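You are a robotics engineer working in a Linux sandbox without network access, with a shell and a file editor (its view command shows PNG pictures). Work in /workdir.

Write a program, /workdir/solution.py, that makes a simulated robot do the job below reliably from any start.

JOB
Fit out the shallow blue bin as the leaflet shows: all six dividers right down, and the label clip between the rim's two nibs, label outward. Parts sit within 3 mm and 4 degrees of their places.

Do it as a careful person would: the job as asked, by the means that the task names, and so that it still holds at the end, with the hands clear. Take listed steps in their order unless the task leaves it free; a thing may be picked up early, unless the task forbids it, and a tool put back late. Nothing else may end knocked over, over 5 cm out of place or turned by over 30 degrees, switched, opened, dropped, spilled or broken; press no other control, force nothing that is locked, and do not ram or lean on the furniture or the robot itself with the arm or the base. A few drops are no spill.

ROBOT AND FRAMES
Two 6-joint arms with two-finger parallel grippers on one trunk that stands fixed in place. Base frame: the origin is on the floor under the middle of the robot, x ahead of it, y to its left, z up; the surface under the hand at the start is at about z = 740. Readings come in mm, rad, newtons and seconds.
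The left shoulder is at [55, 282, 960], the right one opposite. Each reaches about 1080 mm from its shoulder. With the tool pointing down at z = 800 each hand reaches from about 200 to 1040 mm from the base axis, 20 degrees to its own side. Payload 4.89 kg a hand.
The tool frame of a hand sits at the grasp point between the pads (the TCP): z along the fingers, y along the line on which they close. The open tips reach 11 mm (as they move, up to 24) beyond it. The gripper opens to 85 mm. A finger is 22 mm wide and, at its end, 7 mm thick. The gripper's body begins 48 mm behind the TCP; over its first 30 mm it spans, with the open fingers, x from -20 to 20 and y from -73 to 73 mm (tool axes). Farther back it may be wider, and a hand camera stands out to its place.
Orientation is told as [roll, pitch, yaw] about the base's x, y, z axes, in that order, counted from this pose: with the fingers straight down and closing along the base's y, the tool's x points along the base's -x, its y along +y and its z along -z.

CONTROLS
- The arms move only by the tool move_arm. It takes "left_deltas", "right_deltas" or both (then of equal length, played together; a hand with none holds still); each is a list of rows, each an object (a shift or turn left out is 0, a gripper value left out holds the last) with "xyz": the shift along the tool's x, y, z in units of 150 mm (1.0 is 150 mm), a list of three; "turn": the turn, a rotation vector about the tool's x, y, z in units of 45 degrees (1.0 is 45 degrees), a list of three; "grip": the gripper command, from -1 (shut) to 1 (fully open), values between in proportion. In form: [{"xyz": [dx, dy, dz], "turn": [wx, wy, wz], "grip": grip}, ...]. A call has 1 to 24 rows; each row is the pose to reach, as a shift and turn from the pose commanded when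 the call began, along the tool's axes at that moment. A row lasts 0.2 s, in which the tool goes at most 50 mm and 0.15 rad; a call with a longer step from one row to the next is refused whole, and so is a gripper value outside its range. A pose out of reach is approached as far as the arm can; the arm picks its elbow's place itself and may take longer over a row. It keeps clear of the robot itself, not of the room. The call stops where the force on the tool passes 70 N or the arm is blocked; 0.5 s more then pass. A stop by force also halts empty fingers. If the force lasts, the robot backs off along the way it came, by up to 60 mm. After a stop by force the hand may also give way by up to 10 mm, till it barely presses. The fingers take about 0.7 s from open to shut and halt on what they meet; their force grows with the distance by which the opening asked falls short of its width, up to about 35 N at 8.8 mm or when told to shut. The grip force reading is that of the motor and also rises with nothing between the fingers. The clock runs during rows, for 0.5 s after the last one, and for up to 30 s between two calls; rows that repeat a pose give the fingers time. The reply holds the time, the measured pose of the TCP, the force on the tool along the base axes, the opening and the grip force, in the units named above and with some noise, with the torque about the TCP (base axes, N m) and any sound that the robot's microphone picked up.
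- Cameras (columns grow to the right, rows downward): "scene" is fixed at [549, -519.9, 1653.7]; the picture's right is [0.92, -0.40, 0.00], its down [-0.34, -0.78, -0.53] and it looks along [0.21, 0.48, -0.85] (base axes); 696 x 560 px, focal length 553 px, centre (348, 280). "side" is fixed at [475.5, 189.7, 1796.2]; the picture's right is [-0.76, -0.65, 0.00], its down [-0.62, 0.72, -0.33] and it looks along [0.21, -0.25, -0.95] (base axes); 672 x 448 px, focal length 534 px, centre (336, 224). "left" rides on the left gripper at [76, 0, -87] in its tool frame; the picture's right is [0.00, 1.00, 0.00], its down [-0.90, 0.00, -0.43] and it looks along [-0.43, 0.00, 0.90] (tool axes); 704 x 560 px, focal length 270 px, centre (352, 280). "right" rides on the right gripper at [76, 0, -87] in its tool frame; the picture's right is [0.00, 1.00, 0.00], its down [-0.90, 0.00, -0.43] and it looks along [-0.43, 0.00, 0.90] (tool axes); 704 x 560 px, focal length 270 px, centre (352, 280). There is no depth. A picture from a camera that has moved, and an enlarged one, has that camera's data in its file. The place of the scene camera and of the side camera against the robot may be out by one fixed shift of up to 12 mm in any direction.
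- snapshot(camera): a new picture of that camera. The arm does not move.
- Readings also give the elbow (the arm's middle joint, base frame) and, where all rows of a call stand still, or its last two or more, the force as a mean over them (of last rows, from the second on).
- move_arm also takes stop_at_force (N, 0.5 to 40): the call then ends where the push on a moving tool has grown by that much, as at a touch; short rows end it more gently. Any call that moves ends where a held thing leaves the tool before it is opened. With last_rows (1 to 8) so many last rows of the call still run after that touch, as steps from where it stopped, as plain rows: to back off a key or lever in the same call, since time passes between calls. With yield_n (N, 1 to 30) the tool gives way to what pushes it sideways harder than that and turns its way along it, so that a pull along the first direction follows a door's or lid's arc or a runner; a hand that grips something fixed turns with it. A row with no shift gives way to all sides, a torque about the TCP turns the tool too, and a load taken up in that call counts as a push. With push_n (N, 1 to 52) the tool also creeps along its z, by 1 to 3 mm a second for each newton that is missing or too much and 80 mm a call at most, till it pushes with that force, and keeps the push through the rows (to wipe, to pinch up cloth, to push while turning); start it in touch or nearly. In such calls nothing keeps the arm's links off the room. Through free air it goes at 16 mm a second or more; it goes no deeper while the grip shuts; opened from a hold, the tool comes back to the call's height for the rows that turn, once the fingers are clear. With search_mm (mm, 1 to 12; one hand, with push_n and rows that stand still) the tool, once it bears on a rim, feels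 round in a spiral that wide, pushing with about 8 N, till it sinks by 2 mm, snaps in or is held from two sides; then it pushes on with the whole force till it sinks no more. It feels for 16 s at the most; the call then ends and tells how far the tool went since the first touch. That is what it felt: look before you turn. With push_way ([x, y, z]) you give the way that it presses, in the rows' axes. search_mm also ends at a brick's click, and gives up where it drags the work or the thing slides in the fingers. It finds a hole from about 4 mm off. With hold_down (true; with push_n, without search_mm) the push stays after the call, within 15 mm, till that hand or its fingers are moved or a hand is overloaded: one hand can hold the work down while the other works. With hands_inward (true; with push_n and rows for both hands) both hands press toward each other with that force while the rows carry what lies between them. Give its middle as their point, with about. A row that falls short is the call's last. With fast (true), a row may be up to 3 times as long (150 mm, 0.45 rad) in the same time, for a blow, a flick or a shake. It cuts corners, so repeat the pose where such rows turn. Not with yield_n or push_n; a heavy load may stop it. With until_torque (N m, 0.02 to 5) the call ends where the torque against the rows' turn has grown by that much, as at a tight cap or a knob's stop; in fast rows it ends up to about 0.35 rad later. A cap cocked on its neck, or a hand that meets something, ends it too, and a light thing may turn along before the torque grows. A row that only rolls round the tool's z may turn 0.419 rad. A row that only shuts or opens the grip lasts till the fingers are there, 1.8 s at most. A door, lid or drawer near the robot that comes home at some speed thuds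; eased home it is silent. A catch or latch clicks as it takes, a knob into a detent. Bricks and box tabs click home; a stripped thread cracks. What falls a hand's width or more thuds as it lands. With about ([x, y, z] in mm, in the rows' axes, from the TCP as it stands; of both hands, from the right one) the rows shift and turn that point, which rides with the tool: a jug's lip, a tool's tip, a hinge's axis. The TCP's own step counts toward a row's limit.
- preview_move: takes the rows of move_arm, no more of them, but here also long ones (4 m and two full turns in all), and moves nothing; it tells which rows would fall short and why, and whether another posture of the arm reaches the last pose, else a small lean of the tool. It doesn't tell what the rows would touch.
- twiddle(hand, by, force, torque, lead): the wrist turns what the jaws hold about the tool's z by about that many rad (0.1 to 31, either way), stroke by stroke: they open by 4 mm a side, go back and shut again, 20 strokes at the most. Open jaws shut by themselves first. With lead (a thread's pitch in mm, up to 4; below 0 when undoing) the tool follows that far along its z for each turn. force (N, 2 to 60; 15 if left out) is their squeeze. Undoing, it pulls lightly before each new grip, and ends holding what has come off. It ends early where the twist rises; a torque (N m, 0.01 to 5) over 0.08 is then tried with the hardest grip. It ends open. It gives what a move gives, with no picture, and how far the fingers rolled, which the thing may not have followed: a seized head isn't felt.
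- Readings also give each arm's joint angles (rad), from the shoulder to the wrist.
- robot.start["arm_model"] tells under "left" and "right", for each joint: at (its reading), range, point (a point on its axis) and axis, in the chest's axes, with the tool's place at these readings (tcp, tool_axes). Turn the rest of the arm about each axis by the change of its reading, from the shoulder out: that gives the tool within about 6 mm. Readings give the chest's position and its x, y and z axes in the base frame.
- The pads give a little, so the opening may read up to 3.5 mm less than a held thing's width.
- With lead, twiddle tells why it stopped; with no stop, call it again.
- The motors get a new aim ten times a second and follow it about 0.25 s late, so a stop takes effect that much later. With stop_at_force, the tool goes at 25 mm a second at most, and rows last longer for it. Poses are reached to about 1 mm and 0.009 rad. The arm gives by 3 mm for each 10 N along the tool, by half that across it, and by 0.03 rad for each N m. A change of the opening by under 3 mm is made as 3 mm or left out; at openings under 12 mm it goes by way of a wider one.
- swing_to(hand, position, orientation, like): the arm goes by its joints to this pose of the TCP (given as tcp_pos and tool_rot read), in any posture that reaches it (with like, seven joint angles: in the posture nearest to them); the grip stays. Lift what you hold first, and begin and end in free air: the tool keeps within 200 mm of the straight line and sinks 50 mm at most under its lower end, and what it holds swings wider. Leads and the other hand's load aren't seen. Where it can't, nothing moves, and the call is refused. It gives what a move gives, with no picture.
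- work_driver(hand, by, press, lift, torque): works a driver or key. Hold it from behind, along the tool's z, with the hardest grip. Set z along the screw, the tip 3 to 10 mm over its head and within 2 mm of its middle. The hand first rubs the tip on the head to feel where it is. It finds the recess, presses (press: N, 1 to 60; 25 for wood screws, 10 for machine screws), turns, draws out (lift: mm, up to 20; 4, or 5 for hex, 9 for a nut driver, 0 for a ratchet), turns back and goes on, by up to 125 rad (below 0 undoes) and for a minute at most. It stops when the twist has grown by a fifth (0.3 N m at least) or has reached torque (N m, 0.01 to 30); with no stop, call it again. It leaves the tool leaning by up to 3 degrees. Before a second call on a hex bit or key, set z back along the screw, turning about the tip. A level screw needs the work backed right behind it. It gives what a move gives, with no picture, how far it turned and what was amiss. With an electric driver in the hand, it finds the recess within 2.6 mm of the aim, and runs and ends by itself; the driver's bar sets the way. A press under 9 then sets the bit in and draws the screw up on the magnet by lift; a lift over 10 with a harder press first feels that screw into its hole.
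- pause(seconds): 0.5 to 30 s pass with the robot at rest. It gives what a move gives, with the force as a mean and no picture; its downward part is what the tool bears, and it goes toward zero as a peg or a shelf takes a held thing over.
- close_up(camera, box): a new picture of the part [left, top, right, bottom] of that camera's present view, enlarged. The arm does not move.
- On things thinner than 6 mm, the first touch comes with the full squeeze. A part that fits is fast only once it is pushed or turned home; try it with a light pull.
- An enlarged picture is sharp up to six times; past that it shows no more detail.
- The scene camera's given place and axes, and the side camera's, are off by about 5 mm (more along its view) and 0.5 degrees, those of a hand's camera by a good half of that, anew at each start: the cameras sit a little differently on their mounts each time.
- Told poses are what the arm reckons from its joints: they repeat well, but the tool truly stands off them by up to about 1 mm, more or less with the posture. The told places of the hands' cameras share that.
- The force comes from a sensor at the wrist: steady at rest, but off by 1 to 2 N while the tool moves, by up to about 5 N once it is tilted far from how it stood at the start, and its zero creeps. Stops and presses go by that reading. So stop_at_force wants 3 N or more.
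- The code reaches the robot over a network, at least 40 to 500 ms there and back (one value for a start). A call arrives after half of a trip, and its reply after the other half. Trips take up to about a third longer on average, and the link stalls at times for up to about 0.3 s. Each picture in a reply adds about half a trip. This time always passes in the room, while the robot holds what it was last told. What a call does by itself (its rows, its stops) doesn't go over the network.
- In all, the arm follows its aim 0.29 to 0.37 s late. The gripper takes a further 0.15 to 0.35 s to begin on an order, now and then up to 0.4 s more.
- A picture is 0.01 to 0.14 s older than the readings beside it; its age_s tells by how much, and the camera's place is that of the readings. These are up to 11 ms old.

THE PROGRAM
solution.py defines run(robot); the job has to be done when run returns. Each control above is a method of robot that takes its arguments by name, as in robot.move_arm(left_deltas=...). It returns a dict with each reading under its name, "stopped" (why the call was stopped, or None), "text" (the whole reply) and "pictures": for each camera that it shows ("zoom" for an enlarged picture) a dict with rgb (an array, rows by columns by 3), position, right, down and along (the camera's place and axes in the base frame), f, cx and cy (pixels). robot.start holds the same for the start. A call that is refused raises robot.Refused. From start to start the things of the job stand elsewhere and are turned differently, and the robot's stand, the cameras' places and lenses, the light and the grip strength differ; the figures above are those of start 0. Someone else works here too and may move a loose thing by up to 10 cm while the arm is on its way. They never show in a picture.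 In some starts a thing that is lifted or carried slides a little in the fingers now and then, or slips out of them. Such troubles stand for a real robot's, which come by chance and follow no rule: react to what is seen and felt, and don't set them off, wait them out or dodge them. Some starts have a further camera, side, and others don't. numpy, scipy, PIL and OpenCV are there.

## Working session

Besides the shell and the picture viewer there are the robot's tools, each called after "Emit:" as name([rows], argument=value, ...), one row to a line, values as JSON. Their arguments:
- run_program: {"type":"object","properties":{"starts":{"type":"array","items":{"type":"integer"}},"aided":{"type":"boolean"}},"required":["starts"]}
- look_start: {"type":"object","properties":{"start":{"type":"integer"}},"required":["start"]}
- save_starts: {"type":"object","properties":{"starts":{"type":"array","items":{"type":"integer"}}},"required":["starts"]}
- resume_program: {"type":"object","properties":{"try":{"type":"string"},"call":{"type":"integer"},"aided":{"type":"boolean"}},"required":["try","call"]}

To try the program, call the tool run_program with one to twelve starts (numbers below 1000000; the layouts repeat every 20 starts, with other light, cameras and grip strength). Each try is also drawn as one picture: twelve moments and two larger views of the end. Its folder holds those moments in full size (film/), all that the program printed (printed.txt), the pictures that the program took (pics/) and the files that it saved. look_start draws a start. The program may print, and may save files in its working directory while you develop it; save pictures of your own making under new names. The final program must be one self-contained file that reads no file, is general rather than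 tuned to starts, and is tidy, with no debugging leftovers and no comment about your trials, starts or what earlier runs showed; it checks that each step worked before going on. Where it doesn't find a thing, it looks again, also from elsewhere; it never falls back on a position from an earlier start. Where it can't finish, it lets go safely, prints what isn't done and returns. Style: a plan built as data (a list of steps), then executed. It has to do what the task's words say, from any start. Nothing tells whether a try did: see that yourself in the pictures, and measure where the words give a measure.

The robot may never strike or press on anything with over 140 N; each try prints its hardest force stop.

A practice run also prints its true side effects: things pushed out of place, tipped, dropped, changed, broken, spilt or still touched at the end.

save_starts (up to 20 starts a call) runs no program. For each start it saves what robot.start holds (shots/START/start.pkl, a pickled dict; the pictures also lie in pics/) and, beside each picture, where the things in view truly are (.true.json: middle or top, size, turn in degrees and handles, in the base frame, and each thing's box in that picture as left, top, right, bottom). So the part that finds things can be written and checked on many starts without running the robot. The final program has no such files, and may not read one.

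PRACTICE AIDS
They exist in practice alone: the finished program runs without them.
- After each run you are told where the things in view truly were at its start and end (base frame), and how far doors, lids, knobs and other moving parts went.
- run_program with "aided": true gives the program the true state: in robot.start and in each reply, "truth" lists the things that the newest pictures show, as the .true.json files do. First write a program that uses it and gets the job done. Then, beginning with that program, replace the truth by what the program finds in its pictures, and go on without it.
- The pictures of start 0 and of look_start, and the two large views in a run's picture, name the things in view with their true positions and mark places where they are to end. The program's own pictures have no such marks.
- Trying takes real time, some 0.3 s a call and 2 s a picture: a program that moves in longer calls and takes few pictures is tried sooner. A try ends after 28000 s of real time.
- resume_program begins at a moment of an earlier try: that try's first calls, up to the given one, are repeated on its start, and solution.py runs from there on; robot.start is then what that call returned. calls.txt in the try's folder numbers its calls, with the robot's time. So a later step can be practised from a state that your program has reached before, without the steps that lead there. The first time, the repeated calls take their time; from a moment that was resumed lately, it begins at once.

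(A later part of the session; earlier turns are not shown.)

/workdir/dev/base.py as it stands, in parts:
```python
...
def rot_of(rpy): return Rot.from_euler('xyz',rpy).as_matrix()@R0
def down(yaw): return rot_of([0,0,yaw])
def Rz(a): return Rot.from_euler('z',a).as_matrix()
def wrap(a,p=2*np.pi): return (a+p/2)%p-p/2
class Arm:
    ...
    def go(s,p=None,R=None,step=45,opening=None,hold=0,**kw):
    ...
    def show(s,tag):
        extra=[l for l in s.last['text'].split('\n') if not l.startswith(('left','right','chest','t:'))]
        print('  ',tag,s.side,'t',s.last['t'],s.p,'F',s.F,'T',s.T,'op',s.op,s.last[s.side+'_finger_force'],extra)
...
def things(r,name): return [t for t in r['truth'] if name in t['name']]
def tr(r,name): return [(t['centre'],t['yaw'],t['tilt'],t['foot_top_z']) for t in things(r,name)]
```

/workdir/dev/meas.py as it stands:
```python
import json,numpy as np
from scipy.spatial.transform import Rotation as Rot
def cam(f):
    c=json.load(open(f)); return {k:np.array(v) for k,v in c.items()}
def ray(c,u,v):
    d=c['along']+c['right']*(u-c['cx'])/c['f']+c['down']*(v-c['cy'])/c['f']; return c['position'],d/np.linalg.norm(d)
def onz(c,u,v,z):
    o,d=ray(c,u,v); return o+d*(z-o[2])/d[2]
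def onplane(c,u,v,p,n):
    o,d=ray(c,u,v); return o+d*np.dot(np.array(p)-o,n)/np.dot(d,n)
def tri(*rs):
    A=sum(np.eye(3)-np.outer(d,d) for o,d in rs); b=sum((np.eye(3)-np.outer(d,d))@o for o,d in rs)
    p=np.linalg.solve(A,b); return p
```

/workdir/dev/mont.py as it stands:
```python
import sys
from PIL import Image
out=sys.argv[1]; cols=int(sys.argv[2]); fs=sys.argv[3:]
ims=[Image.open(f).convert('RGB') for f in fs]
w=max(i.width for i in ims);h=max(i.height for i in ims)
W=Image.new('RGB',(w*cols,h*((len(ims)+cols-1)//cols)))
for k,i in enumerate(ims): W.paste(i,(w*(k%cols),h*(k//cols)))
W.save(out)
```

```bash
cd /workdir; sed -n '1,12p' runs/006_start7/printed.txt | cut -c1-300; echo ...; grep -A9 -E '^short [12]' runs/006_start7/printed.txt | cut -c1-300; echo; grep -A10 '^long 1' runs/006_start5/printed.txt | cut -c1-300; grep -h -o '\["[^]]*\]$\|\[.[a-z][^]]*\]$' runs/006_*/printed.txt | sed 's/[0-9]\+/N/g' | sort | uniq -c; python3 dev/mont.py view/a.png 2 runs/006_start7/film/11* runs/006_start5/film/11*
```

```text
long 0 [([788.0, 378.0, 770.0], -5.0, 0, [740.0, 800.0]), ([742.0, 234.0, 770.0], 2.0, 0, [740.0, 800.0])] 1.313101053237915
([788.0, 378.0, 770.0], -5.0, 0, [740.0, 800.0])
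   down left t 6.4 [788.  378.  802.2] F [-0.9  0.3  0. ] T [-0.04 -0.13 -0.01] op 23.4 0.0 []
   shut left t 8.4 [788.  378.  802.1] F [-0.9  0.7 -0.1] T [-0.09 -0.16  0.  ] op 2.8 36.6 []
([788.0, 378.0, 770.0], -5.0, 0, [740.0, 800.0])
   up left t 9.8 [788.3 378.8 909.7] F [ 0.1 -0.5 -0.7] T [ 0.07  0.02 -0.02] op 0.0 33.9 ['stopped in row 3 (left hand): the held thing left the tool; the commanded pose is now the measured one']
([788.0, 376.0, 770.0], -5.0, 4, [740.0, 800.0])
   over left t 12.6 [707.9  44.8 910.9] F [-0.2  0.  -0.5] T [ 0.   -0.02 -0.01] op 0.0 33.2 []
([791.0, 391.0, 752.0], -9.0, 70, [740.0, 763.0]) [([702.0, 75.0, 778.0], 12.0, 0, [740.0, 817.0])]
   over left t 14.0 [709.   45.  884.3] F [-0.1 -0.3  0.1] T [ 0.02 -0.01 -0.01] op 0.0 33.6 []
([791.0, 391.0, 752.0], -9.0, 70, [740.0, 763.0]) [([702.0, 75.0, 778.0], 12.0, 0, [740.0, 817.0])]
   in left t 18.7 [708.2  45.9 794.6] F [-0.4  0.1  0.1] T [-0.01 -0.05 -0.01] op 0.0 33.4 []
...
short 1 [([619.0, 57.0, 774.0], -78.0, 0, [744.0, 804.0]), ([710.0, -225.0, 774.0], 0.0, 0, [744.0, 804.0]), ([710.0, -275.0, 774.0], 0.0, 0, [744.0, 804.0]), ([710.0, -325.0, 774.0], 0.0, 0, [744.0, 804.0])] 97.3190848827362
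([710.0, -225.0, 774.0], 0.0, 0, [744.0, 804.0])
   down right t 82.3 [ 709.9 -224.2  806.2] F [-0.5  0.2  0.1] T [-0.02 -0.06  0.02] op 24.1 0.0 []
   shut right t 84.3 [ 710.  -225.3  805.9] F [-0.5 -2.6  0.2] T [-0.16 -0.06  0.  ] op 2.8 36.7 []
([710.0, -225.0, 774.0], 0.0, 1, [744.0, 804.0])
   up right t 85.7 [ 709.9 -225.1  910.7] F [-0.3  0.2 -1.1] T [-0.03 -0.04 -0.01] op 2.8 36.6 []
([710.0, -224.0, 879.0], 0.0, 0, [849.0, 909.0])
   over right t 87.2 [ 698.6 -129.7  910.2] F [-0.4  0.  -0.4] T [-0.01 -0.06  0.01] op 0.0 34.0 ['stopped in row 4 (right hand): the held thing left the tool; the commanded pose is now the measured one']
([711.0, -134.0, 753.0], 0.0, 112, [740.0, 765.0]) [([702.0, 75.0, 778.0], 12.0, 0, [740.0, 817.0])]
   over right t 89.8 [674.1  69.3 885.2] F [-0.2 -0.5  0.3] T [ 0.07 -0.04  0.  ] op 0.0 33.8 []
--
short 2 [([619.0, 58.0, 774.0], -78.0, 0, [744.0, 804.0]), ([711.0, -134.0, 752.0], 0.0, 112, [740.0, 765.0]), ([710.0, -275.0, 774.0], 0.0, 0, [744.0, 804.0]), ([710.0, -325.0, 774.0], 0.0, 0, [744.0, 804.0])] 127.05174231529236
([710.0, -275.0, 774.0], 0.0, 0, [744.0, 804.0])
   down right t 108.3 [ 709.9 -274.5  806.3] F [-0.6  0.1  0. ] T [ 0.   -0.08  0.01] op 24.1 0.1 []
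   shut right t 110.1 [ 709.7 -275.5  806.3] F [-0.6 -2.4  0. ] T [-0.18 -0.08 -0.09] op 2.8 37.1 []
([710.0, -275.0, 774.0], 0.0, 1, [744.0, 804.0])
   up right t 111.4 [ 709.8 -274.9  910.1] F [ 0.1  0.4 -0.5] T [-0.05  0.02 -0.01] op 0.0 34.2 ['stopped in row 3 (right hand): the held thing left the tool; the commanded pose is now the measured one']
([710.0, -275.0, 774.0], 0.0, 0, [744.0, 804.0])
   over right t 114.6 [728.8  81.  909.8] F [-0.2 -0.7 -0.1] T [ 0.1  -0.05 -0.01] op 0.0 33.4 []
([710.0, -275.0, 774.0], 0.0, 0, [744.0, 804.0]) [([702.0, 75.0, 778.0], 12.0, 0, [740.0, 817.0])]
   over right t 116.0 [729.9  80.6 884.7] F [-0.4  0.   0.3] T [ 0.02 -0.06 -0.01] op 0.0 33.9 []

long 1 [([720.0, 20.0, 774.0], -81.0, 0, [744.0, 804.0]), ([810.0, 242.0, 774.0], 0.0, 0, [744.0, 804.0])] 35.69548439979553
([810.0, 242.0, 774.0], 0.0, 0, [744.0, 804.0])
   down left t 33.2 [809.4 242.  805.7] F [0.2 0.2 0.3] T [-0.02  0.03  0.  ] op 24.0 0.0 []
   shut left t 35.2 [809.5 242.  805.8] F [ 0.3  0.2 -0.2] T [-0.02  0.07  0.01] op 2.9 39.7 []
([810.0, 242.0, 774.0], 0.0, 0, [744.0, 804.0])
   up left t 36.6 [809.7 241.8 910.2] F [ 0.1  0.1 -0.9] T [ 0.    0.01 -0.01] op 2.9 39.8 []
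([810.0, 242.0, 878.0], 0.0, 0, [848.0, 909.0])
   over left t 38.0 [801.6 180.9 909.8] F [ 0.2  0.  -0.1] T [-0.01  0.05  0.  ] op 0.0 36.0 ['stopped in row 4 (left hand): the held thing left the tool; the commanded pose is now the measured one']
([804.0, 210.0, 755.0], 2.0, 62, [740.0, 771.0]) [([751.0, 25.0, 778.0], -81.0, 0, [740.0, 817.0])]
   over left t 40.8 [781.5  29.5 885.3] F [ 0.3  0.3 -0.1] T [-0.05  0.06  0.  ] op 0.0 36.5 []
([804.0, 210.0, 755.0], 2.0, 62, [740.0, 771.0]) [([751.0, 25.0, 778.0], -81.0, 0, [740.0, 817.0])]
     16 ["stopped in row N (left hand): the force on the tool changed by as much as was asked; the commanded pose now lies on the row's line, as far along as the tool got"]
     22 ["stopped in row N (right hand): the force on the tool changed by as much as was asked; the commanded pose now lies on the row's line, as far along as the tool got"]
      2 ['stopped in row N (left hand): the held thing left the tool; the commanded pose is now the measured one']
      2 ['stopped in row N (right hand): the held thing left the tool; the commanded pose is now the measured one']
```

View /workdir/view/a.png

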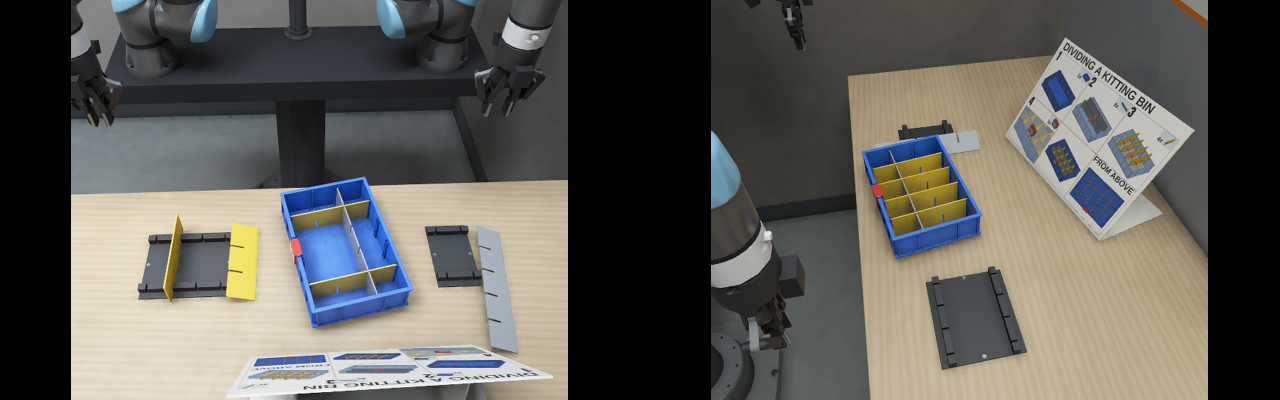

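```bash
cd /workdir; cat dev/base.py > solution.py; cat >> solution.py <<'E'
def run(robot):
    L=Arm(robot,'left'); Rr=Arm(robot,'right')
    import os; print(os.cpu_count(), os.uname().nodename)
    flat=[t for t in things(robot.start,'long') if t['tilt']>80]
    if not flat:
        c=robot.start['pictures']['scene']
        p=np.array([780,-150,1180.]); d=c['position']-p; d/=np.linalg.norm(d)
        y=np.cross([0,0,1],d); y/=np.linalg.norm(y); x=-d; z=np.cross(x,y); R=np.c_[x,y,z]
        L.go([500,450,1100])
        def shot(k,back):
            q=Rr.p-back*Rr.R[:,2]-c['position']; u=c['cx']+c['f']*(q@c['right'])/(q@c['along']); v=c['cy']+c['f']*(q@c['down'])/(q@c['along'])
            robot.close_up(camera='scene',box=[u-348/k,max(0,v-280/k),u+348/k,max(0,v-280/k)+560/k])
        for o in (85,66,24,0):
            Rr.go(p+40*z,R,opening=o,hold=4); Rr.show('x'); print(Rr.R.tolist()); shot(3.5,50)
        Rr.go(p+80*z,R@Rz(np.pi/2),hold=4); Rr.show('x');print(Rr.R.tolist()); shot(2.2,90)
        return
    t=flat[0]; yaw=np.radians(t['yaw'])
    b=things(robot.start,'bin')[0]; by=np.radians(b['yaw']); c=np.array(b['centre']); c[2]=740
    g=c+Rz(by)@[146,0,76]; gy=wrap(by+np.pi/2,np.pi)
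    L.go(g+[0,0,60],down(gy),opening=30,hold=2); L.go(g,down(gy),step=15,hold=1); L.go(opening=0,hold=2); L.show('bin')
    c2=c+[-75,-20,0]; da=np.radians(-30)
    L.go(c2+Rz(by+da)@[146,0,76],down(gy+da),step=6,hold=2); L.show('dragged'); print(c2,np.degrees(by+da),tr(L.last,'bin'))
    L.go(opening=30,hold=2); L.go(L.p+[0,0,100]); print(tr(L.last,'bin'))
    p=np.array(t['centre']);
    L.go([p[0],p[1],900],down(yaw),opening=72,hold=2)
    L.go([p[0],p[1],775],down(yaw),hold=2)
    L.go([p[0],p[1],745],down(yaw),step=2,stop_at_force=4); L.show('touch')
    L.go(L.p+[0,0,3],down(yaw),hold=2); L.show('up3')
    L.go(opening=52,hold=3); L.show('shut'); print(tr(L.last,'long'))
    L.go(opening=0,hold=3); L.show('shut'); print(tr(L.last,'long'))
    L.go([p[0],p[1],880],down(yaw),step=20,hold=2); L.show('up'); print(tr(L.last,'long'))
    L.go([800,100,900],rot_of([-np.pi/4,0,0]),step=20,hold=2); L.show('tilt'); print(tr(L.last,'long'))
    robot.snapshot(camera='left')
    L.go([p[0],p[1],880],down(yaw),step=20,hold=2)
    L.go([p[0],p[1],763],down(yaw),step=20,hold=2); L.go(opening=75,hold=2); L.go([p[0],p[1],880],down(yaw))
E
```

```text
(no output)
```

Emit:
run_program(starts=[7,6], aided=true)

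```text
start 7: the program ran to its end; ended at 16 s after 11 calls; force stops 0; side effects: none; picture: runs/007_start7/film.png
truly, at the start (base frame, mm): shallow kitting bin middle [702.0, 75.0, 778.0], turned 12.0 degrees; long divider middle [788.0, 378.0, 770.0], turned -5.0 degrees; long divider middle [742.0, 234.0, 770.0], turned 2.0 degrees; short divider middle [710.0, -175.0, 774.0], turned 0.0 degrees; short divider middle [710.0, -225.0, 774.0], turned 0.0 degrees; short divider middle [710.0, -275.0, 774.0], turned 0.0 degrees; short divider middle [710.0, -325.0, 774.0], turned 0.0 degrees; label clip middle [598.0, 463.0, 756.0], turned -21.0 degrees; leaflet middle [1013.0, 102.0, 873.0], turned -89.0 degrees
truly, at the end (base frame, mm): shallow kitting bin middle [702.0, 75.0, 778.0], turned 12.0 degrees; long divider middle [788.0, 378.0, 770.0], turned -5.0 degrees; long divider middle [742.0, 234.0, 770.0], turned 2.0 degrees; short divider middle [710.0, -175.0, 774.0], turned 0.0 degrees; short divider middle [710.0, -225.0, 774.0], turned 0.0 degrees; short divider middle [710.0, -275.0, 774.0], turned 0.0 degrees; short divider middle [710.0, -325.0, 774.0], turned 0.0 degrees; label clip middle [598.0, 463.0, 756.0], turned -21.0 degrees; leaflet middle [1013.0, 102.0, 873.0], turned -89.0 degrees
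2 vm
   x right t 5.4 [ 806.  -142.4 1150. ] F [-0.4 -0.6  0.9] T [0.02 0.02 0.02] op 85.0 0.0 []
[[-0.7177784427296807, -0.26737320225257416, 0.6428885423382178], [-0.20019739524426708, 0.9635918999143807, 0.1772333302649498], [-0.6668696350036978, -0.0014903478111240875, -0.7451729119965624]]
   x right t 7.5 [ 806.  -143.3 1149.8] F [-0.1 -0.4  1.4] T [-0.01  0.1  -0.01] op 66.5 0.1 []
[[-0.7177784427296807, -0.26737320225257416, 0.6428885423382178], [-0.20019739524426708, 0.9635918999143807, 0.1772333302649498], [-0.6668696350036978, -0.0014903478111240875, -0.7451729119965624]]
   x right t 9.6 [ 804.8 -142.4 1151. ] F [-0.4 -0.7  1.2] T [0.01 0.05 0.03] op 23.4 0.1 []
[[-0.7181774016968325, -0.2667314366888311, 0.642709545886708], [-0.19876143892118836, 0.9637708963658905, 0.17787509582869274], [-0.6668696350036978, 0.0, -0.7451744023448704]]
   x right t 11.7 [ 806.  -143.3 1150. ] F [-0.8 -0.4  1.2] T [-0.01  0.01 -0.02] op 0.0 33.7 []
[[-0.7181774016968325, -0.2667314366888311, 0.642709545886708], [-0.19876143892118836, 0.9637708963658905, 0.17787509582869274], [-0.6668696350036978, 0.0, -0.7451744023448704]]
   x right t 16.0 [ 831.6 -135.8 1120.7] F [-0.5 -0.2  1.4] T [-0.04  0.07 -0.03] op 0.0 34.5 []
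[[-0.2617126992356461, 0.7172678503021874, 0.6457811502217071], [0.9651458247636946, 0.19449714267115592, 0.17511253077368202], [0.0, 0.6691021539463423, -0.7431704431584757]]

start 6: the program ran to its end; ended at 44 s after 19 calls; force stops 0; side effects: none; picture: runs/007_start6/film.png
truly, at the start (base frame, mm): shallow kitting bin middle [873.0, 84.0, 778.0], turned -143.0 degrees; long divider middle [860.0, 398.0, 774.0], turned 0.0 degrees; long divider middle [928.0, 286.0, 741.0], turned 18.0 degrees; short divider middle [860.0, -125.0, 774.0], turned 0.0 degrees; short divider middle [860.0, -175.0, 774.0], turned 0.0 degrees; short divider middle [860.0, -225.0, 774.0], turned 0.0 degrees; short divider middle [860.0, -275.0, 774.0], turned 0.0 degrees; label clip middle [827.0, 485.0, 756.0], turned -81.0 degrees
truly, at the end (base frame, mm): shallow kitting bin middle [798.0, 63.0, 778.0], turned -173.0 degrees; long divider middle [860.0, 398.0, 774.0], turned 0.0 degrees; long divider middle [929.0, 282.0, 741.0], turned 19.0 degrees; short divider middle [860.0, -125.0, 774.0], turned 0.0 degrees; short divider middle [860.0, -175.0, 774.0], turned 0.0 degrees; short divider middle [860.0, -225.0, 774.0], turned 0.0 degrees; short divider middle [860.0, -275.0, 774.0], turned 0.0 degrees; label clip middle [827.0, 485.0, 756.0], turned -81.0 degrees; leaflet middle [1221.0, 146.0, 873.0], turned -79.0 degrees
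2 vm
   bin left t 6.4 [756.7  -3.4 816. ] F [-0.6  0.2  1.1] T [ 0.36 -0.17  0.17] op 7.6 29.0 []
   dragged left t 11.6 [653.3  46.4 816.5] F [0.9 0.6 0.1] T [ 0.08 -0.33  0.11] op 7.6 28.8 []
[798.  64. 740.] -173.0 [([798.0, 63.0, 779.0], -173.0, 0, [740.0, 818.0])]
[([798.0, 63.0, 778.0], -173.0, 0, [740.0, 817.0])]
   touch left t 21.7 [928.7 285.8 775.6] F [0.  0.2 1.7] T [ 0.   -0.02  0.01] op 72.0 0.1 ["stopped in row 4 (left hand): the force on the tool changed by as much as was asked; the commanded pose now lies on the row's line, as far along as the tool got"]
   up3 left t 23.1 [928.4 285.8 778.4] F [ 0.   0.2 -0.2] T [-0.02  0.01  0.01] op 72.0 0.1 []
   shut left t 25.1 [928.4 285.7 778.4] F [-0.1  0.2 -0.1] T [-0.02 -0.01  0.  ] op 52.0 0.1 []
[([860.0, 398.0, 774.0], 0.0, 0, [744.0, 804.0]), ([928.0, 286.0, 741.0], 18.0, 90, [740.0, 743.0])]
   shut left t 27.5 [928.4 285.7 778.4] F [-0.3  0.1  0. ] T [ 0.   -0.04  0.01] op 0.0 23.4 []
[([860.0, 398.0, 774.0], 0.0, 0, [744.0, 804.0]), ([928.0, 286.0, 741.0], 18.0, 90, [740.0, 743.0])]
   up left t 29.9 [928.2 285.8 879.2] F [-0.3  0.4 -0.5] T [-0.06 -0.05 -0.03] op 0.0 23.8 []
[([860.0, 398.0, 774.0], 0.0, 0, [744.0, 804.0]), ([928.0, 286.0, 741.0], 18.0, 90, [740.0, 743.0])]
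   tilt left t 33.5 [800.6 100.2 901.3] F [-0.3  0.2  0.7] T [ 0.   -0.05  0.03] op 0.0 23.7 []
[([860.0, 398.0, 774.0], 0.0, 0, [744.0, 804.0]), ([928.0, 286.0, 741.0], 18.0, 90, [740.0, 743.0])]
```

```bash
cd /workdir; cat > /tmp/a.py <<'E'
import sys,glob,re,cv2; sys.path.insert(0,'dev')
from meas import *
ls=open('runs/007_start7/printed.txt').read().split('\n')[1:]
fs=sorted(glob.glob('runs/007_start7/pics/*zoom.png')); out=[]
for i,f in enumerate(fs):
    p=np.array([float(x) for x in re.search(r'\[(.*?)\]',ls[2*i]).group(1).split()]); R=np.array(eval(ls[2*i+1]))
    c=cam(f[:-3]+'json'); im=cv2.imread(f)
    s=3.
    a,b=np.meshgrid(np.arange(-100,100,1/s) if i<4 else np.arange(-100,130,1/s),np.arange(-125,45,1/s) if i<4 else np.arange(-295,45,1/s))
    P=p+a[...,None]*R[:,1 if i<4 else 0]+b[...,None]*R[:,2]-c['position']
    u=c['cx']+c['f']*(P@c['right'])/(P@c['along']);v=c['cy']+c['f']*(P@c['down'])/(P@c['along'])
    o=cv2.remap(im,u.astype('f4'),v.astype('f4'),cv2.INTER_CUBIC); o=(255*(o/255.)**.55).astype('u1')
    for g in range(-300,140,20):
        x=int((g-a[0,0])*s); y=int((g-b[0,0])*s)
        cv2.line(o,(x,0),(x,2000),(0,255,255) if g else (0,0,255),1); cv2.line(o,(0,y),(2000,y),(0,255,255) if g else (0,0,255),1)
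        cv2.putText(o,str(g),(x+2,12),0,.4,(255,255,255)); cv2.putText(o,str(g),(2,y-2),0,.4,(255,255,255))
    out.append(o)
cv2.imwrite('view/a.png',np.hstack([np.vstack(out[:2]),np.vstack(out[2:4]),out[4][:1020]]))
E
python3 /tmp/a.py
```

```text
(no output)
```

View /workdir/view/a.png

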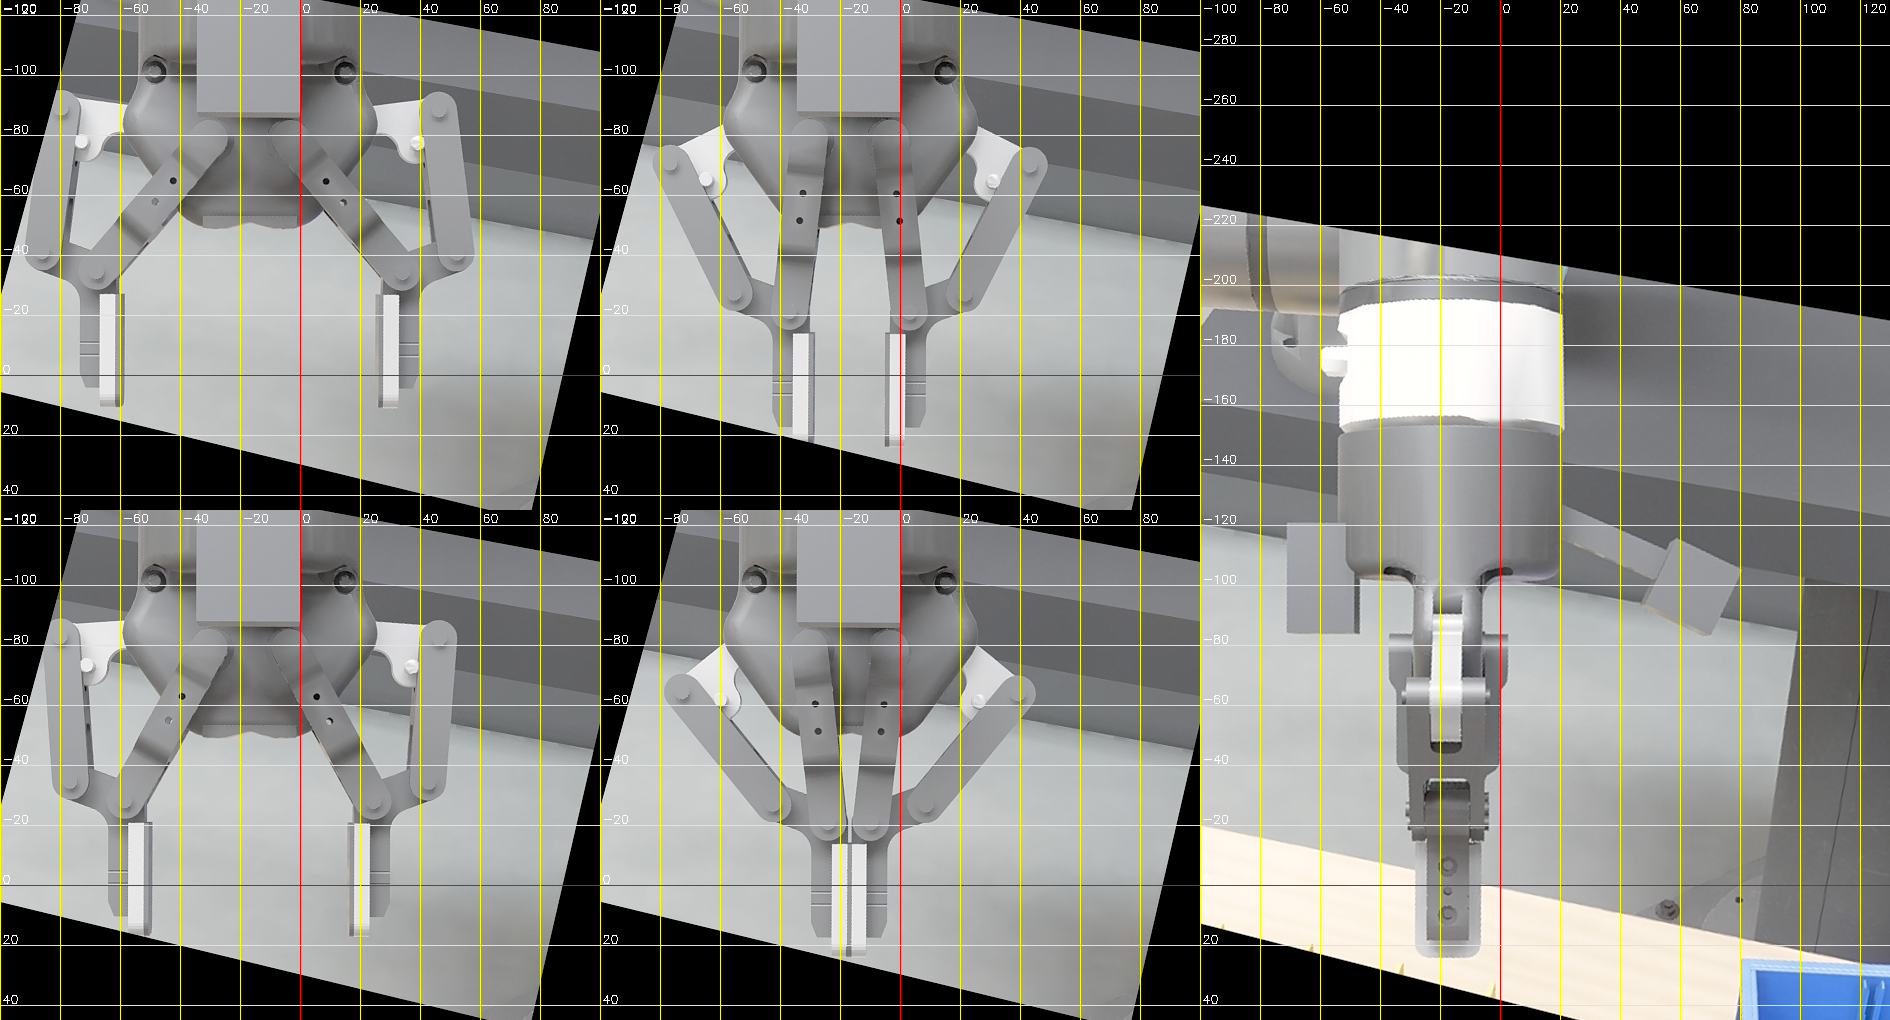

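```bash
cd /workdir; mkdir -p src; cat > src/a_geometry.py <<'E'
"""Fits out the kitting bin: two long dividers, four short ones across them, then the label clip.

Lengths are in mm and angles in rad. A pose is a 4 x 4 matrix in the base frame unless it is said otherwise.
"""
from dataclasses import dataclass
from functools import lru_cache
from itertools import product

import cv2
import numpy as np
from scipy.spatial.transform import Rotation

DEG = np.pi / 180
X, Y, Z = np.eye(3)


class Trouble(Exception):
    """An attempt did not work."""


class Slipped(Trouble):
    """What was held has left the fingers."""


# ---------------------------------------------------------------- poses

def pose(position=(0, 0, 0), turn=(0, 0, 0)):
    """Poses from positions and rotation vectors, singly or in stacks."""
    position, turn = np.broadcast_arrays(np.asarray(position, float), np.asarray(turn, float))
    out = np.zeros(position.shape[:-1] + (4, 4))
    out[..., :3, :3] = Rotation.from_rotvec(turn.reshape(-1, 3).copy()).as_matrix().reshape(turn.shape + (3,))
    out[..., :3, 3] = position
    out[..., 3, 3] = 1
    return out


def turned(axis, angle):
    return pose(turn=np.multiply.outer(angle, axis))


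def upright(x, y, z, yaw):
    return pose(np.stack(np.broadcast_arrays(x, y, z), -1), np.multiply.outer(yaw, Z))


def inverse(frame):
    return np.linalg.inv(frame)


def carry(frame, points):
    """Points given in a frame, or in each of a stack of frames, seen from outside it."""
    return points @ np.swapaxes(frame[..., :3, :3], -1, -2) + frame[..., None, :3, 3]


def turn_of(frame):
    return Rotation.from_matrix(frame[..., :3, :3]).as_rotvec()


def yaw_of(frame):
    return np.arctan2(frame[..., 1, 0], frame[..., 0, 0])


def wrap(angle, period=2 * np.pi):
    return (angle + period / 2) % period - period / 2


def length(vectors):
    return np.sqrt(dot(vectors, vectors))


def dot(a, b):
    return np.einsum("...i,...i->...", a, b)


def unit(vectors):
    return vectors / np.maximum(length(vectors), 1e-9)[..., None]


def swing(a, b):
    """The smallest turn that takes direction a to direction b."""
    axis = np.cross(a, b)
    return pose(turn=unit(axis) * np.arctan2(length(axis), dot(a, b))[..., None])


def grid(*axes):
    return np.stack(np.meshgrid(*axes, indexing="ij"), -1).reshape(-1, len(axes)).astype(float)


def straight(start, goal, step):
    """Evenly spaced poses after start, up to goal."""
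    change = inverse(start) @ goal
    shift, turn = change[:3, 3], turn_of(change)
    count = int(max(length(shift) / step, length(turn) / (0.003 * step))) + 1
    shares = np.arange(1, count + 1)[:, None] / count
    return start @ pose(shares * shift, shares * turn)


FINGERS_DOWN = turned(Y, np.pi)


E
cat > src/c_arm.py <<'E'
# ---------------------------------------------------------------- arms

FULLY_OPEN = 85
TOOL_LENGTH = 242
UPPER_ARM, FOREARM, WRIST_ASIDE, WRIST_AHEAD = 425, 392, 134, 100


def tip_reach(opening):
    """How far the fingertips stand beyond the TCP."""
    return np.sqrt(57.15 ** 2 - (opening / 2 - 5.1) ** 2) - 32.8


@lru_cache(maxsize=None)
def hand_balls(opening):
    """The hand as balls (x, y, z, radius) in the tool frame."""
    half, tip = opening / 2, tip_reach(opening)
    finger = [(x, half + 3.5, tip - z, 3.5) for x in (-7.5, 0, 7.5) for z in np.arange(3.5, 38, 6.2)]
    finger += [(0, half + 6.5, tip - z, 6.5) for z in (12, 20, 28, 36)]
    for x, share in product((-1, 1), np.linspace(0, 1, 4)):
        finger.append((7 * x, half + 25 + share * (35 - half), tip - 50 - share * 44, 9))
        finger.append((10 * x, half + 9 + share * (4 - half), tip - 46 - share * (tip + 22), 8))
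    body = [(0, 0, -68, 20), (0, 22, -82, 20), (0, -22, -82, 20), (22, 0, -112, 16),
            (80, 0, -100, 22), (52, 0, -115, 13), (-38, 0, -102, 24)]
    body += [(0, 0, z, 41) for z in (-130, -160, -190)]
    return np.array(finger + [(x, -y, z, r) for x, y, z, r in finger] + body, float)


def place_balls(frames, balls):
    centres = carry(frames, balls[:, :3])
    return np.concatenate([centres, np.broadcast_to(balls[:, 3:], centres.shape[:-1] + (1,))], -1)


def ball_gap(a, b):
    """The least distance between two sets of balls; the first may be a stack of sets."""
    squares = dot(a[..., :3], a[..., :3])[..., None] + dot(b[:, :3], b[:, :3]) - 2 * a[..., :3] @ b[:, :3].T
    return (np.sqrt(np.maximum(squares, 0)) - a[..., 3:] - b[:, 3]).min((-1, -2))


class Arm:
    """One arm: what it can reach, the room it takes, and its moves."""

    def __init__(self, robot, side):
        self.robot, self.side = robot, side
        self.sign = 1 if side == "left" else -1
        self.base = np.add(robot.start["chest position"], robot.start["arm_model"][side]["point"][0])
        self.held = self.held_at = None
        self.read(robot.start)
        self.aim = self.pose

    def read(self, reply):
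        turn = Rotation.from_euler("xyz", reply[f"{self.side}_tool_rot"]).as_rotvec()
        self.pose = pose(reply[f"{self.side}_tcp_pos"], turn) @ FINGERS_DOWN
        self.force = np.array(reply[f"{self.side}_wrist_force"])
        self.opening = reply[f"{self.side}_opening"]
        if self.held:
            self.held.pose = self.pose @ self.held_at

    def posture(self, tools):
        """For tool poses: the joints' places from the wrist to the shoulder, and whether the arm gets there."""
        axis = tools[..., :3, 2]
        wrist = tools[..., :3, 3] - TOOL_LENGTH * axis
        out = wrist - self.base
        heading = np.arctan2(out[..., 1], out[..., 0])
        heading = heading + self.sign * np.arcsin(WRIST_ASIDE / np.maximum(length(out[..., :2]), WRIST_ASIDE))
        across = np.stack([-np.sin(heading), np.cos(heading), 0 * heading], -1)
        ahead = unit(np.cross(axis, across))
        middle = wrist - WRIST_AHEAD * ahead
        forearm_end = middle + self.sign * WRIST_ASIDE * across
        span, chord = length(forearm_end - self.base), unit(forearm_end - self.base)
        along = (span ** 2 + UPPER_ARM ** 2 - FOREARM ** 2) / (2 * span)
        rise = np.sqrt(np.maximum(UPPER_ARM ** 2 - along ** 2, 0))
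        elbow = self.base + along[..., None] * chord + rise[..., None] * np.cross(chord, across)
        inward = -self.sign * WRIST_ASIDE * across
        reached = ((span < UPPER_ARM + FOREARM - 7) & (span > 300) & (np.abs(dot(axis, across)) < 0.93)
                   & (dot(tools[..., :3, 0], ahead) < np.cos(12 * DEG)) & (axis[..., 2] < -0.2))
        return np.stack([wrist, middle, forearm_end, elbow, elbow + inward, self.base + inward], -2), reached

    def reaches(self, tools):
        return self.posture(tools)[1]

    def link_balls(self, tools):
        joints = self.posture(tools)[0]
        balls = []
        for link, (count, radius) in enumerate(((2, 62), (2, 62), (7, 55), (2, 75), (6, 65))):
            for share in np.arange(count) / count:
                centre = (1 - share) * joints[..., link, :] + share * joints[..., link + 1, :]
                balls.append(np.concatenate([centre, np.full(centre.shape[:-1] + (1,), radius)], -1))
        return np.stack(balls, -2)

    def balls(self, tools, opening=None):
        hand = hand_balls(round(self.opening if opening is None else opening))
        return np.concatenate([place_balls(tools, hand), self.link_balls(tools)], -2)

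    def between(self, start, goal, shares):
        """Poses on the line from start to goal, spinning the way round that the wrist allows."""
        ends = []
        for tool in (start, goal):
            lean = swing(-Z, tool[:3, 2])
            joints = self.posture(tool)[0]
            ahead = lean[:3, :3].T @ (joints[0] - joints[1])
            heading = np.arctan2(ahead[1], ahead[0])
            spin = heading + wrap(yaw_of(inverse(lean) @ tool @ FINGERS_DOWN) - heading)
            ends.append(np.r_[tool[:3, 3], turn_of(lean), spin])
        mix = ends[0] + np.outer(shares, ends[1] - ends[0])
        return pose(mix[:, :3], mix[:, 3:6]) @ turned(Z, mix[:, 6]) @ FINGERS_DOWN

    def route(self, stations, step):
        """One pose a row from the present aim through the stations."""
        legs = []
        for start, goal in zip([self.aim] + list(stations), stations):
            probe = self.between(start, goal, np.linspace(0, 1, 9))
            angle = 8 * length(turn_of(inverse(probe[:-1]) @ probe[1:])).max()
            count = int(max(length(goal[:3, 3] - start[:3, 3]) / step, angle / 0.135)) + 1
            legs.append(self.between(start, goal, np.arange(1, count + 1) / count))
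        return np.concatenate(legs)

    def follow(self, path, opening=None, rest=0, **options):
        """Moves through the poses; tells whether something stopped the hand."""
        path = list(path) + [path[-1]] * rest
        for first in range(0, len(path), 24):
            changes = inverse(self.aim) @ np.array(path[first:first + 24])
            rows = [{"xyz": (c[:3, 3] / 150).tolist(), "turn": (turn_of(c) / (45 * DEG)).tolist()} for c in changes]
            if opening is not None:
                rows[0]["grip"] = float(2 * opening / FULLY_OPEN - 1)
            reply = self.robot.move_arm(**{f"{self.side}_deltas": rows}, **options)
            self.read(reply)
            self.aim = self.aim @ changes[-1]
            if reply["stopped"] or "push_n" in options or length(self.aim[:3, 3] - self.pose[:3, 3]) > 8:
                self.aim = self.pose
            if self.held and (self.opening < 1 or "left the tool" in reply["text"]):
                name, self.held = self.held.shape.name, None
                raise Slipped(f"the {name} slipped out of the fingers")
            if reply["stopped"]:
                return True
        return False

    def move(self, goal, step=30, **options):
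        return self.follow(straight(self.aim, goal, step), **options)

    def settle(self, goal):
        """Goes to a pose close by in free air, and takes out what the arm falls short of it."""
        for _ in range(3):
            self.move(goal, step=15, rest=2)
            self.aim = self.pose
            miss = inverse(goal) @ self.pose
            if length(miss[:3, 3]) < 0.5 and length(turn_of(miss)) < 0.003:
                break

    def grip(self, opening):
        self.follow([self.aim], opening, rest=2)


E
cat > dev/collect.py <<'E'
import pickle
def run(robot):
    arms={s:Arm(robot,s) for s in('left','right')}; L,Rr=arms['left'],arms['right']
    rng=np.random.default_rng(int(abs(robot.start['left_tcp_pos'][0])*10))
    data=[]; log=open('log.txt','w'); last={'r':robot.start}
    class Spy:
        start=robot.start
        def move_arm(s,**k):
            last['r']=robot.move_arm(**k); return last['r']
    L.robot=Rr.robot=Spy()
    def T(name): return [t for t in last['r']['truth'] if name in t['name']]
    def park(A): A.follow(A.route([pose([0,0,max(0,960-A.pose[2,3])])@A.aim,pose([520,400*A.sign,1000])@FINGERS_DOWN],45),85)
    def look(A,target,az,el,dist,tag,radius=None):
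        g=grid(np.arange(0,360,15)*DEG,np.array([40,50,62,72,82])*DEG,[1,1.15,1.3])
        d=np.c_[np.cos(g[:,0])*np.cos(g[:,1]),np.sin(g[:,0])*np.cos(g[:,1]),np.sin(g[:,1])]
        want=np.array([np.cos(az*DEG)*np.cos(el*DEG),np.sin(az*DEG)*np.cos(el*DEG),np.sin(el*DEG)])
        tools=pose(target+d*dist*g[:,2:])@turned(Z,g[:,0]+np.pi)@turned(Y,g[:,1]-80*DEG)@FINGERS_DOWN@pose([-76,0,87])
        j,ok=A.posture(tools); ok&=(np.abs(j[:,0,1])<max(520,abs(target[1])+30))&(tools[:,2,3]>860)
        i=np.argmin(length(d-want)+.5*(g[:,2]-1)+10*~ok)
        A.follow(A.route([tools[i]],45),85,rest=2)
        print(tag,'miss',(A.pose-tools[i])[:3,3].round(2),file=log)
        if radius:
            c=robot.start['pictures'][A.side]; k=min(6,280/(c['f']*radius/(dist*g[i,2]))); v=280-c['f']*np.tan(15.5*DEG); t=max(0,v-280/k)
            r=robot.close_up(camera=A.side,box=[352-352/k,t,352+352/k,t+560/k]); p=r['pictures']['zoom']
        else:
            r=robot.snapshot(camera=A.side); p=r['pictures'][A.side]
        if not data: print(list(r),file=log)
        p=dict(p); p['rgb']=cv2.imencode('.png',p['rgb'])[1]
        data.append(dict(tag=tag,cam=A.side,pic=p,truth=r.get('truth'),arms={s:(a.pose,a.opening) for s,a in arms.items()}))
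    def survey(A,c,tag,dist=320,radius=None):
        for az in (100,180,260): look(A,np.array(c,float),az,62,dist,tag,radius)
    b=T('bin')[0]; longs=T('long'); shorts=T('short'); clip=T('clip')[0]
    cl=np.mean([t['centre'] for t in longs],0); cs=np.mean([t['centre'] for t in shorts],0); cb=np.array(b['centre'])+[0,0,20]
    park(Rr); survey(L,cb,'bin'); survey(L,cl,'long'); survey(L,clip['centre'],'clip',230,50); park(L)
    survey(Rr,cb,'bin'); survey(Rr,cs,'short'); park(Rr)
    def scatter(A,t,share,tag):
        at=upright(*t['centre'][:2],t['foot_top_z'][1]+2,wrap(t['yaw']*DEG,np.pi))@FINGERS_DOWN
        A.follow(A.route([pose([0,0,100])@at],45),36 if 'clip' in t['name'] else 24); A.move(at); A.grip(0)
        up=pose([0,0,rng.uniform(60,90)+20*(share>.4)])@at; by=b['yaw']*DEG+(np.pi/2 if 'short' in t['name'] else 0)
        end=A.between(up,upright(cb[0],cb[1],895,wrap(by,np.pi))@FINGERS_DOWN,[share])[0]
        A.follow(A.route([up,end],35)); A.grip(40); A.move(pose([0,0,60])@end)
        c=[end[0,3],end[1,3],770]
        survey(A,c,tag)
        if 'clip' in tag: survey(A,T('clip')[0]['centre'] if T('clip') else c,tag+'z',230,50)
    scatter(L,clip,rng.uniform(0,.35),'dclip')
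    for k,t in enumerate([t for t in longs if t['tilt']<5]): scatter(L,t,rng.uniform(0,1 if k else .5),'dlong%d'%k)
    park(L)
    for k in (1,0): scatter(Rr,shorts[k],rng.uniform(0,.5 if k else 1),'dshort%d'%k)
    park(Rr)
    pickle.dump(dict(data=data,start={k:v for k,v in robot.start.items() if k!='pictures'}),open('data.pkl','wb')); log.close()
E
cat src/a_geometry.py src/c_arm.py dev/collect.py > solution.py
```

```text
(no output)
```

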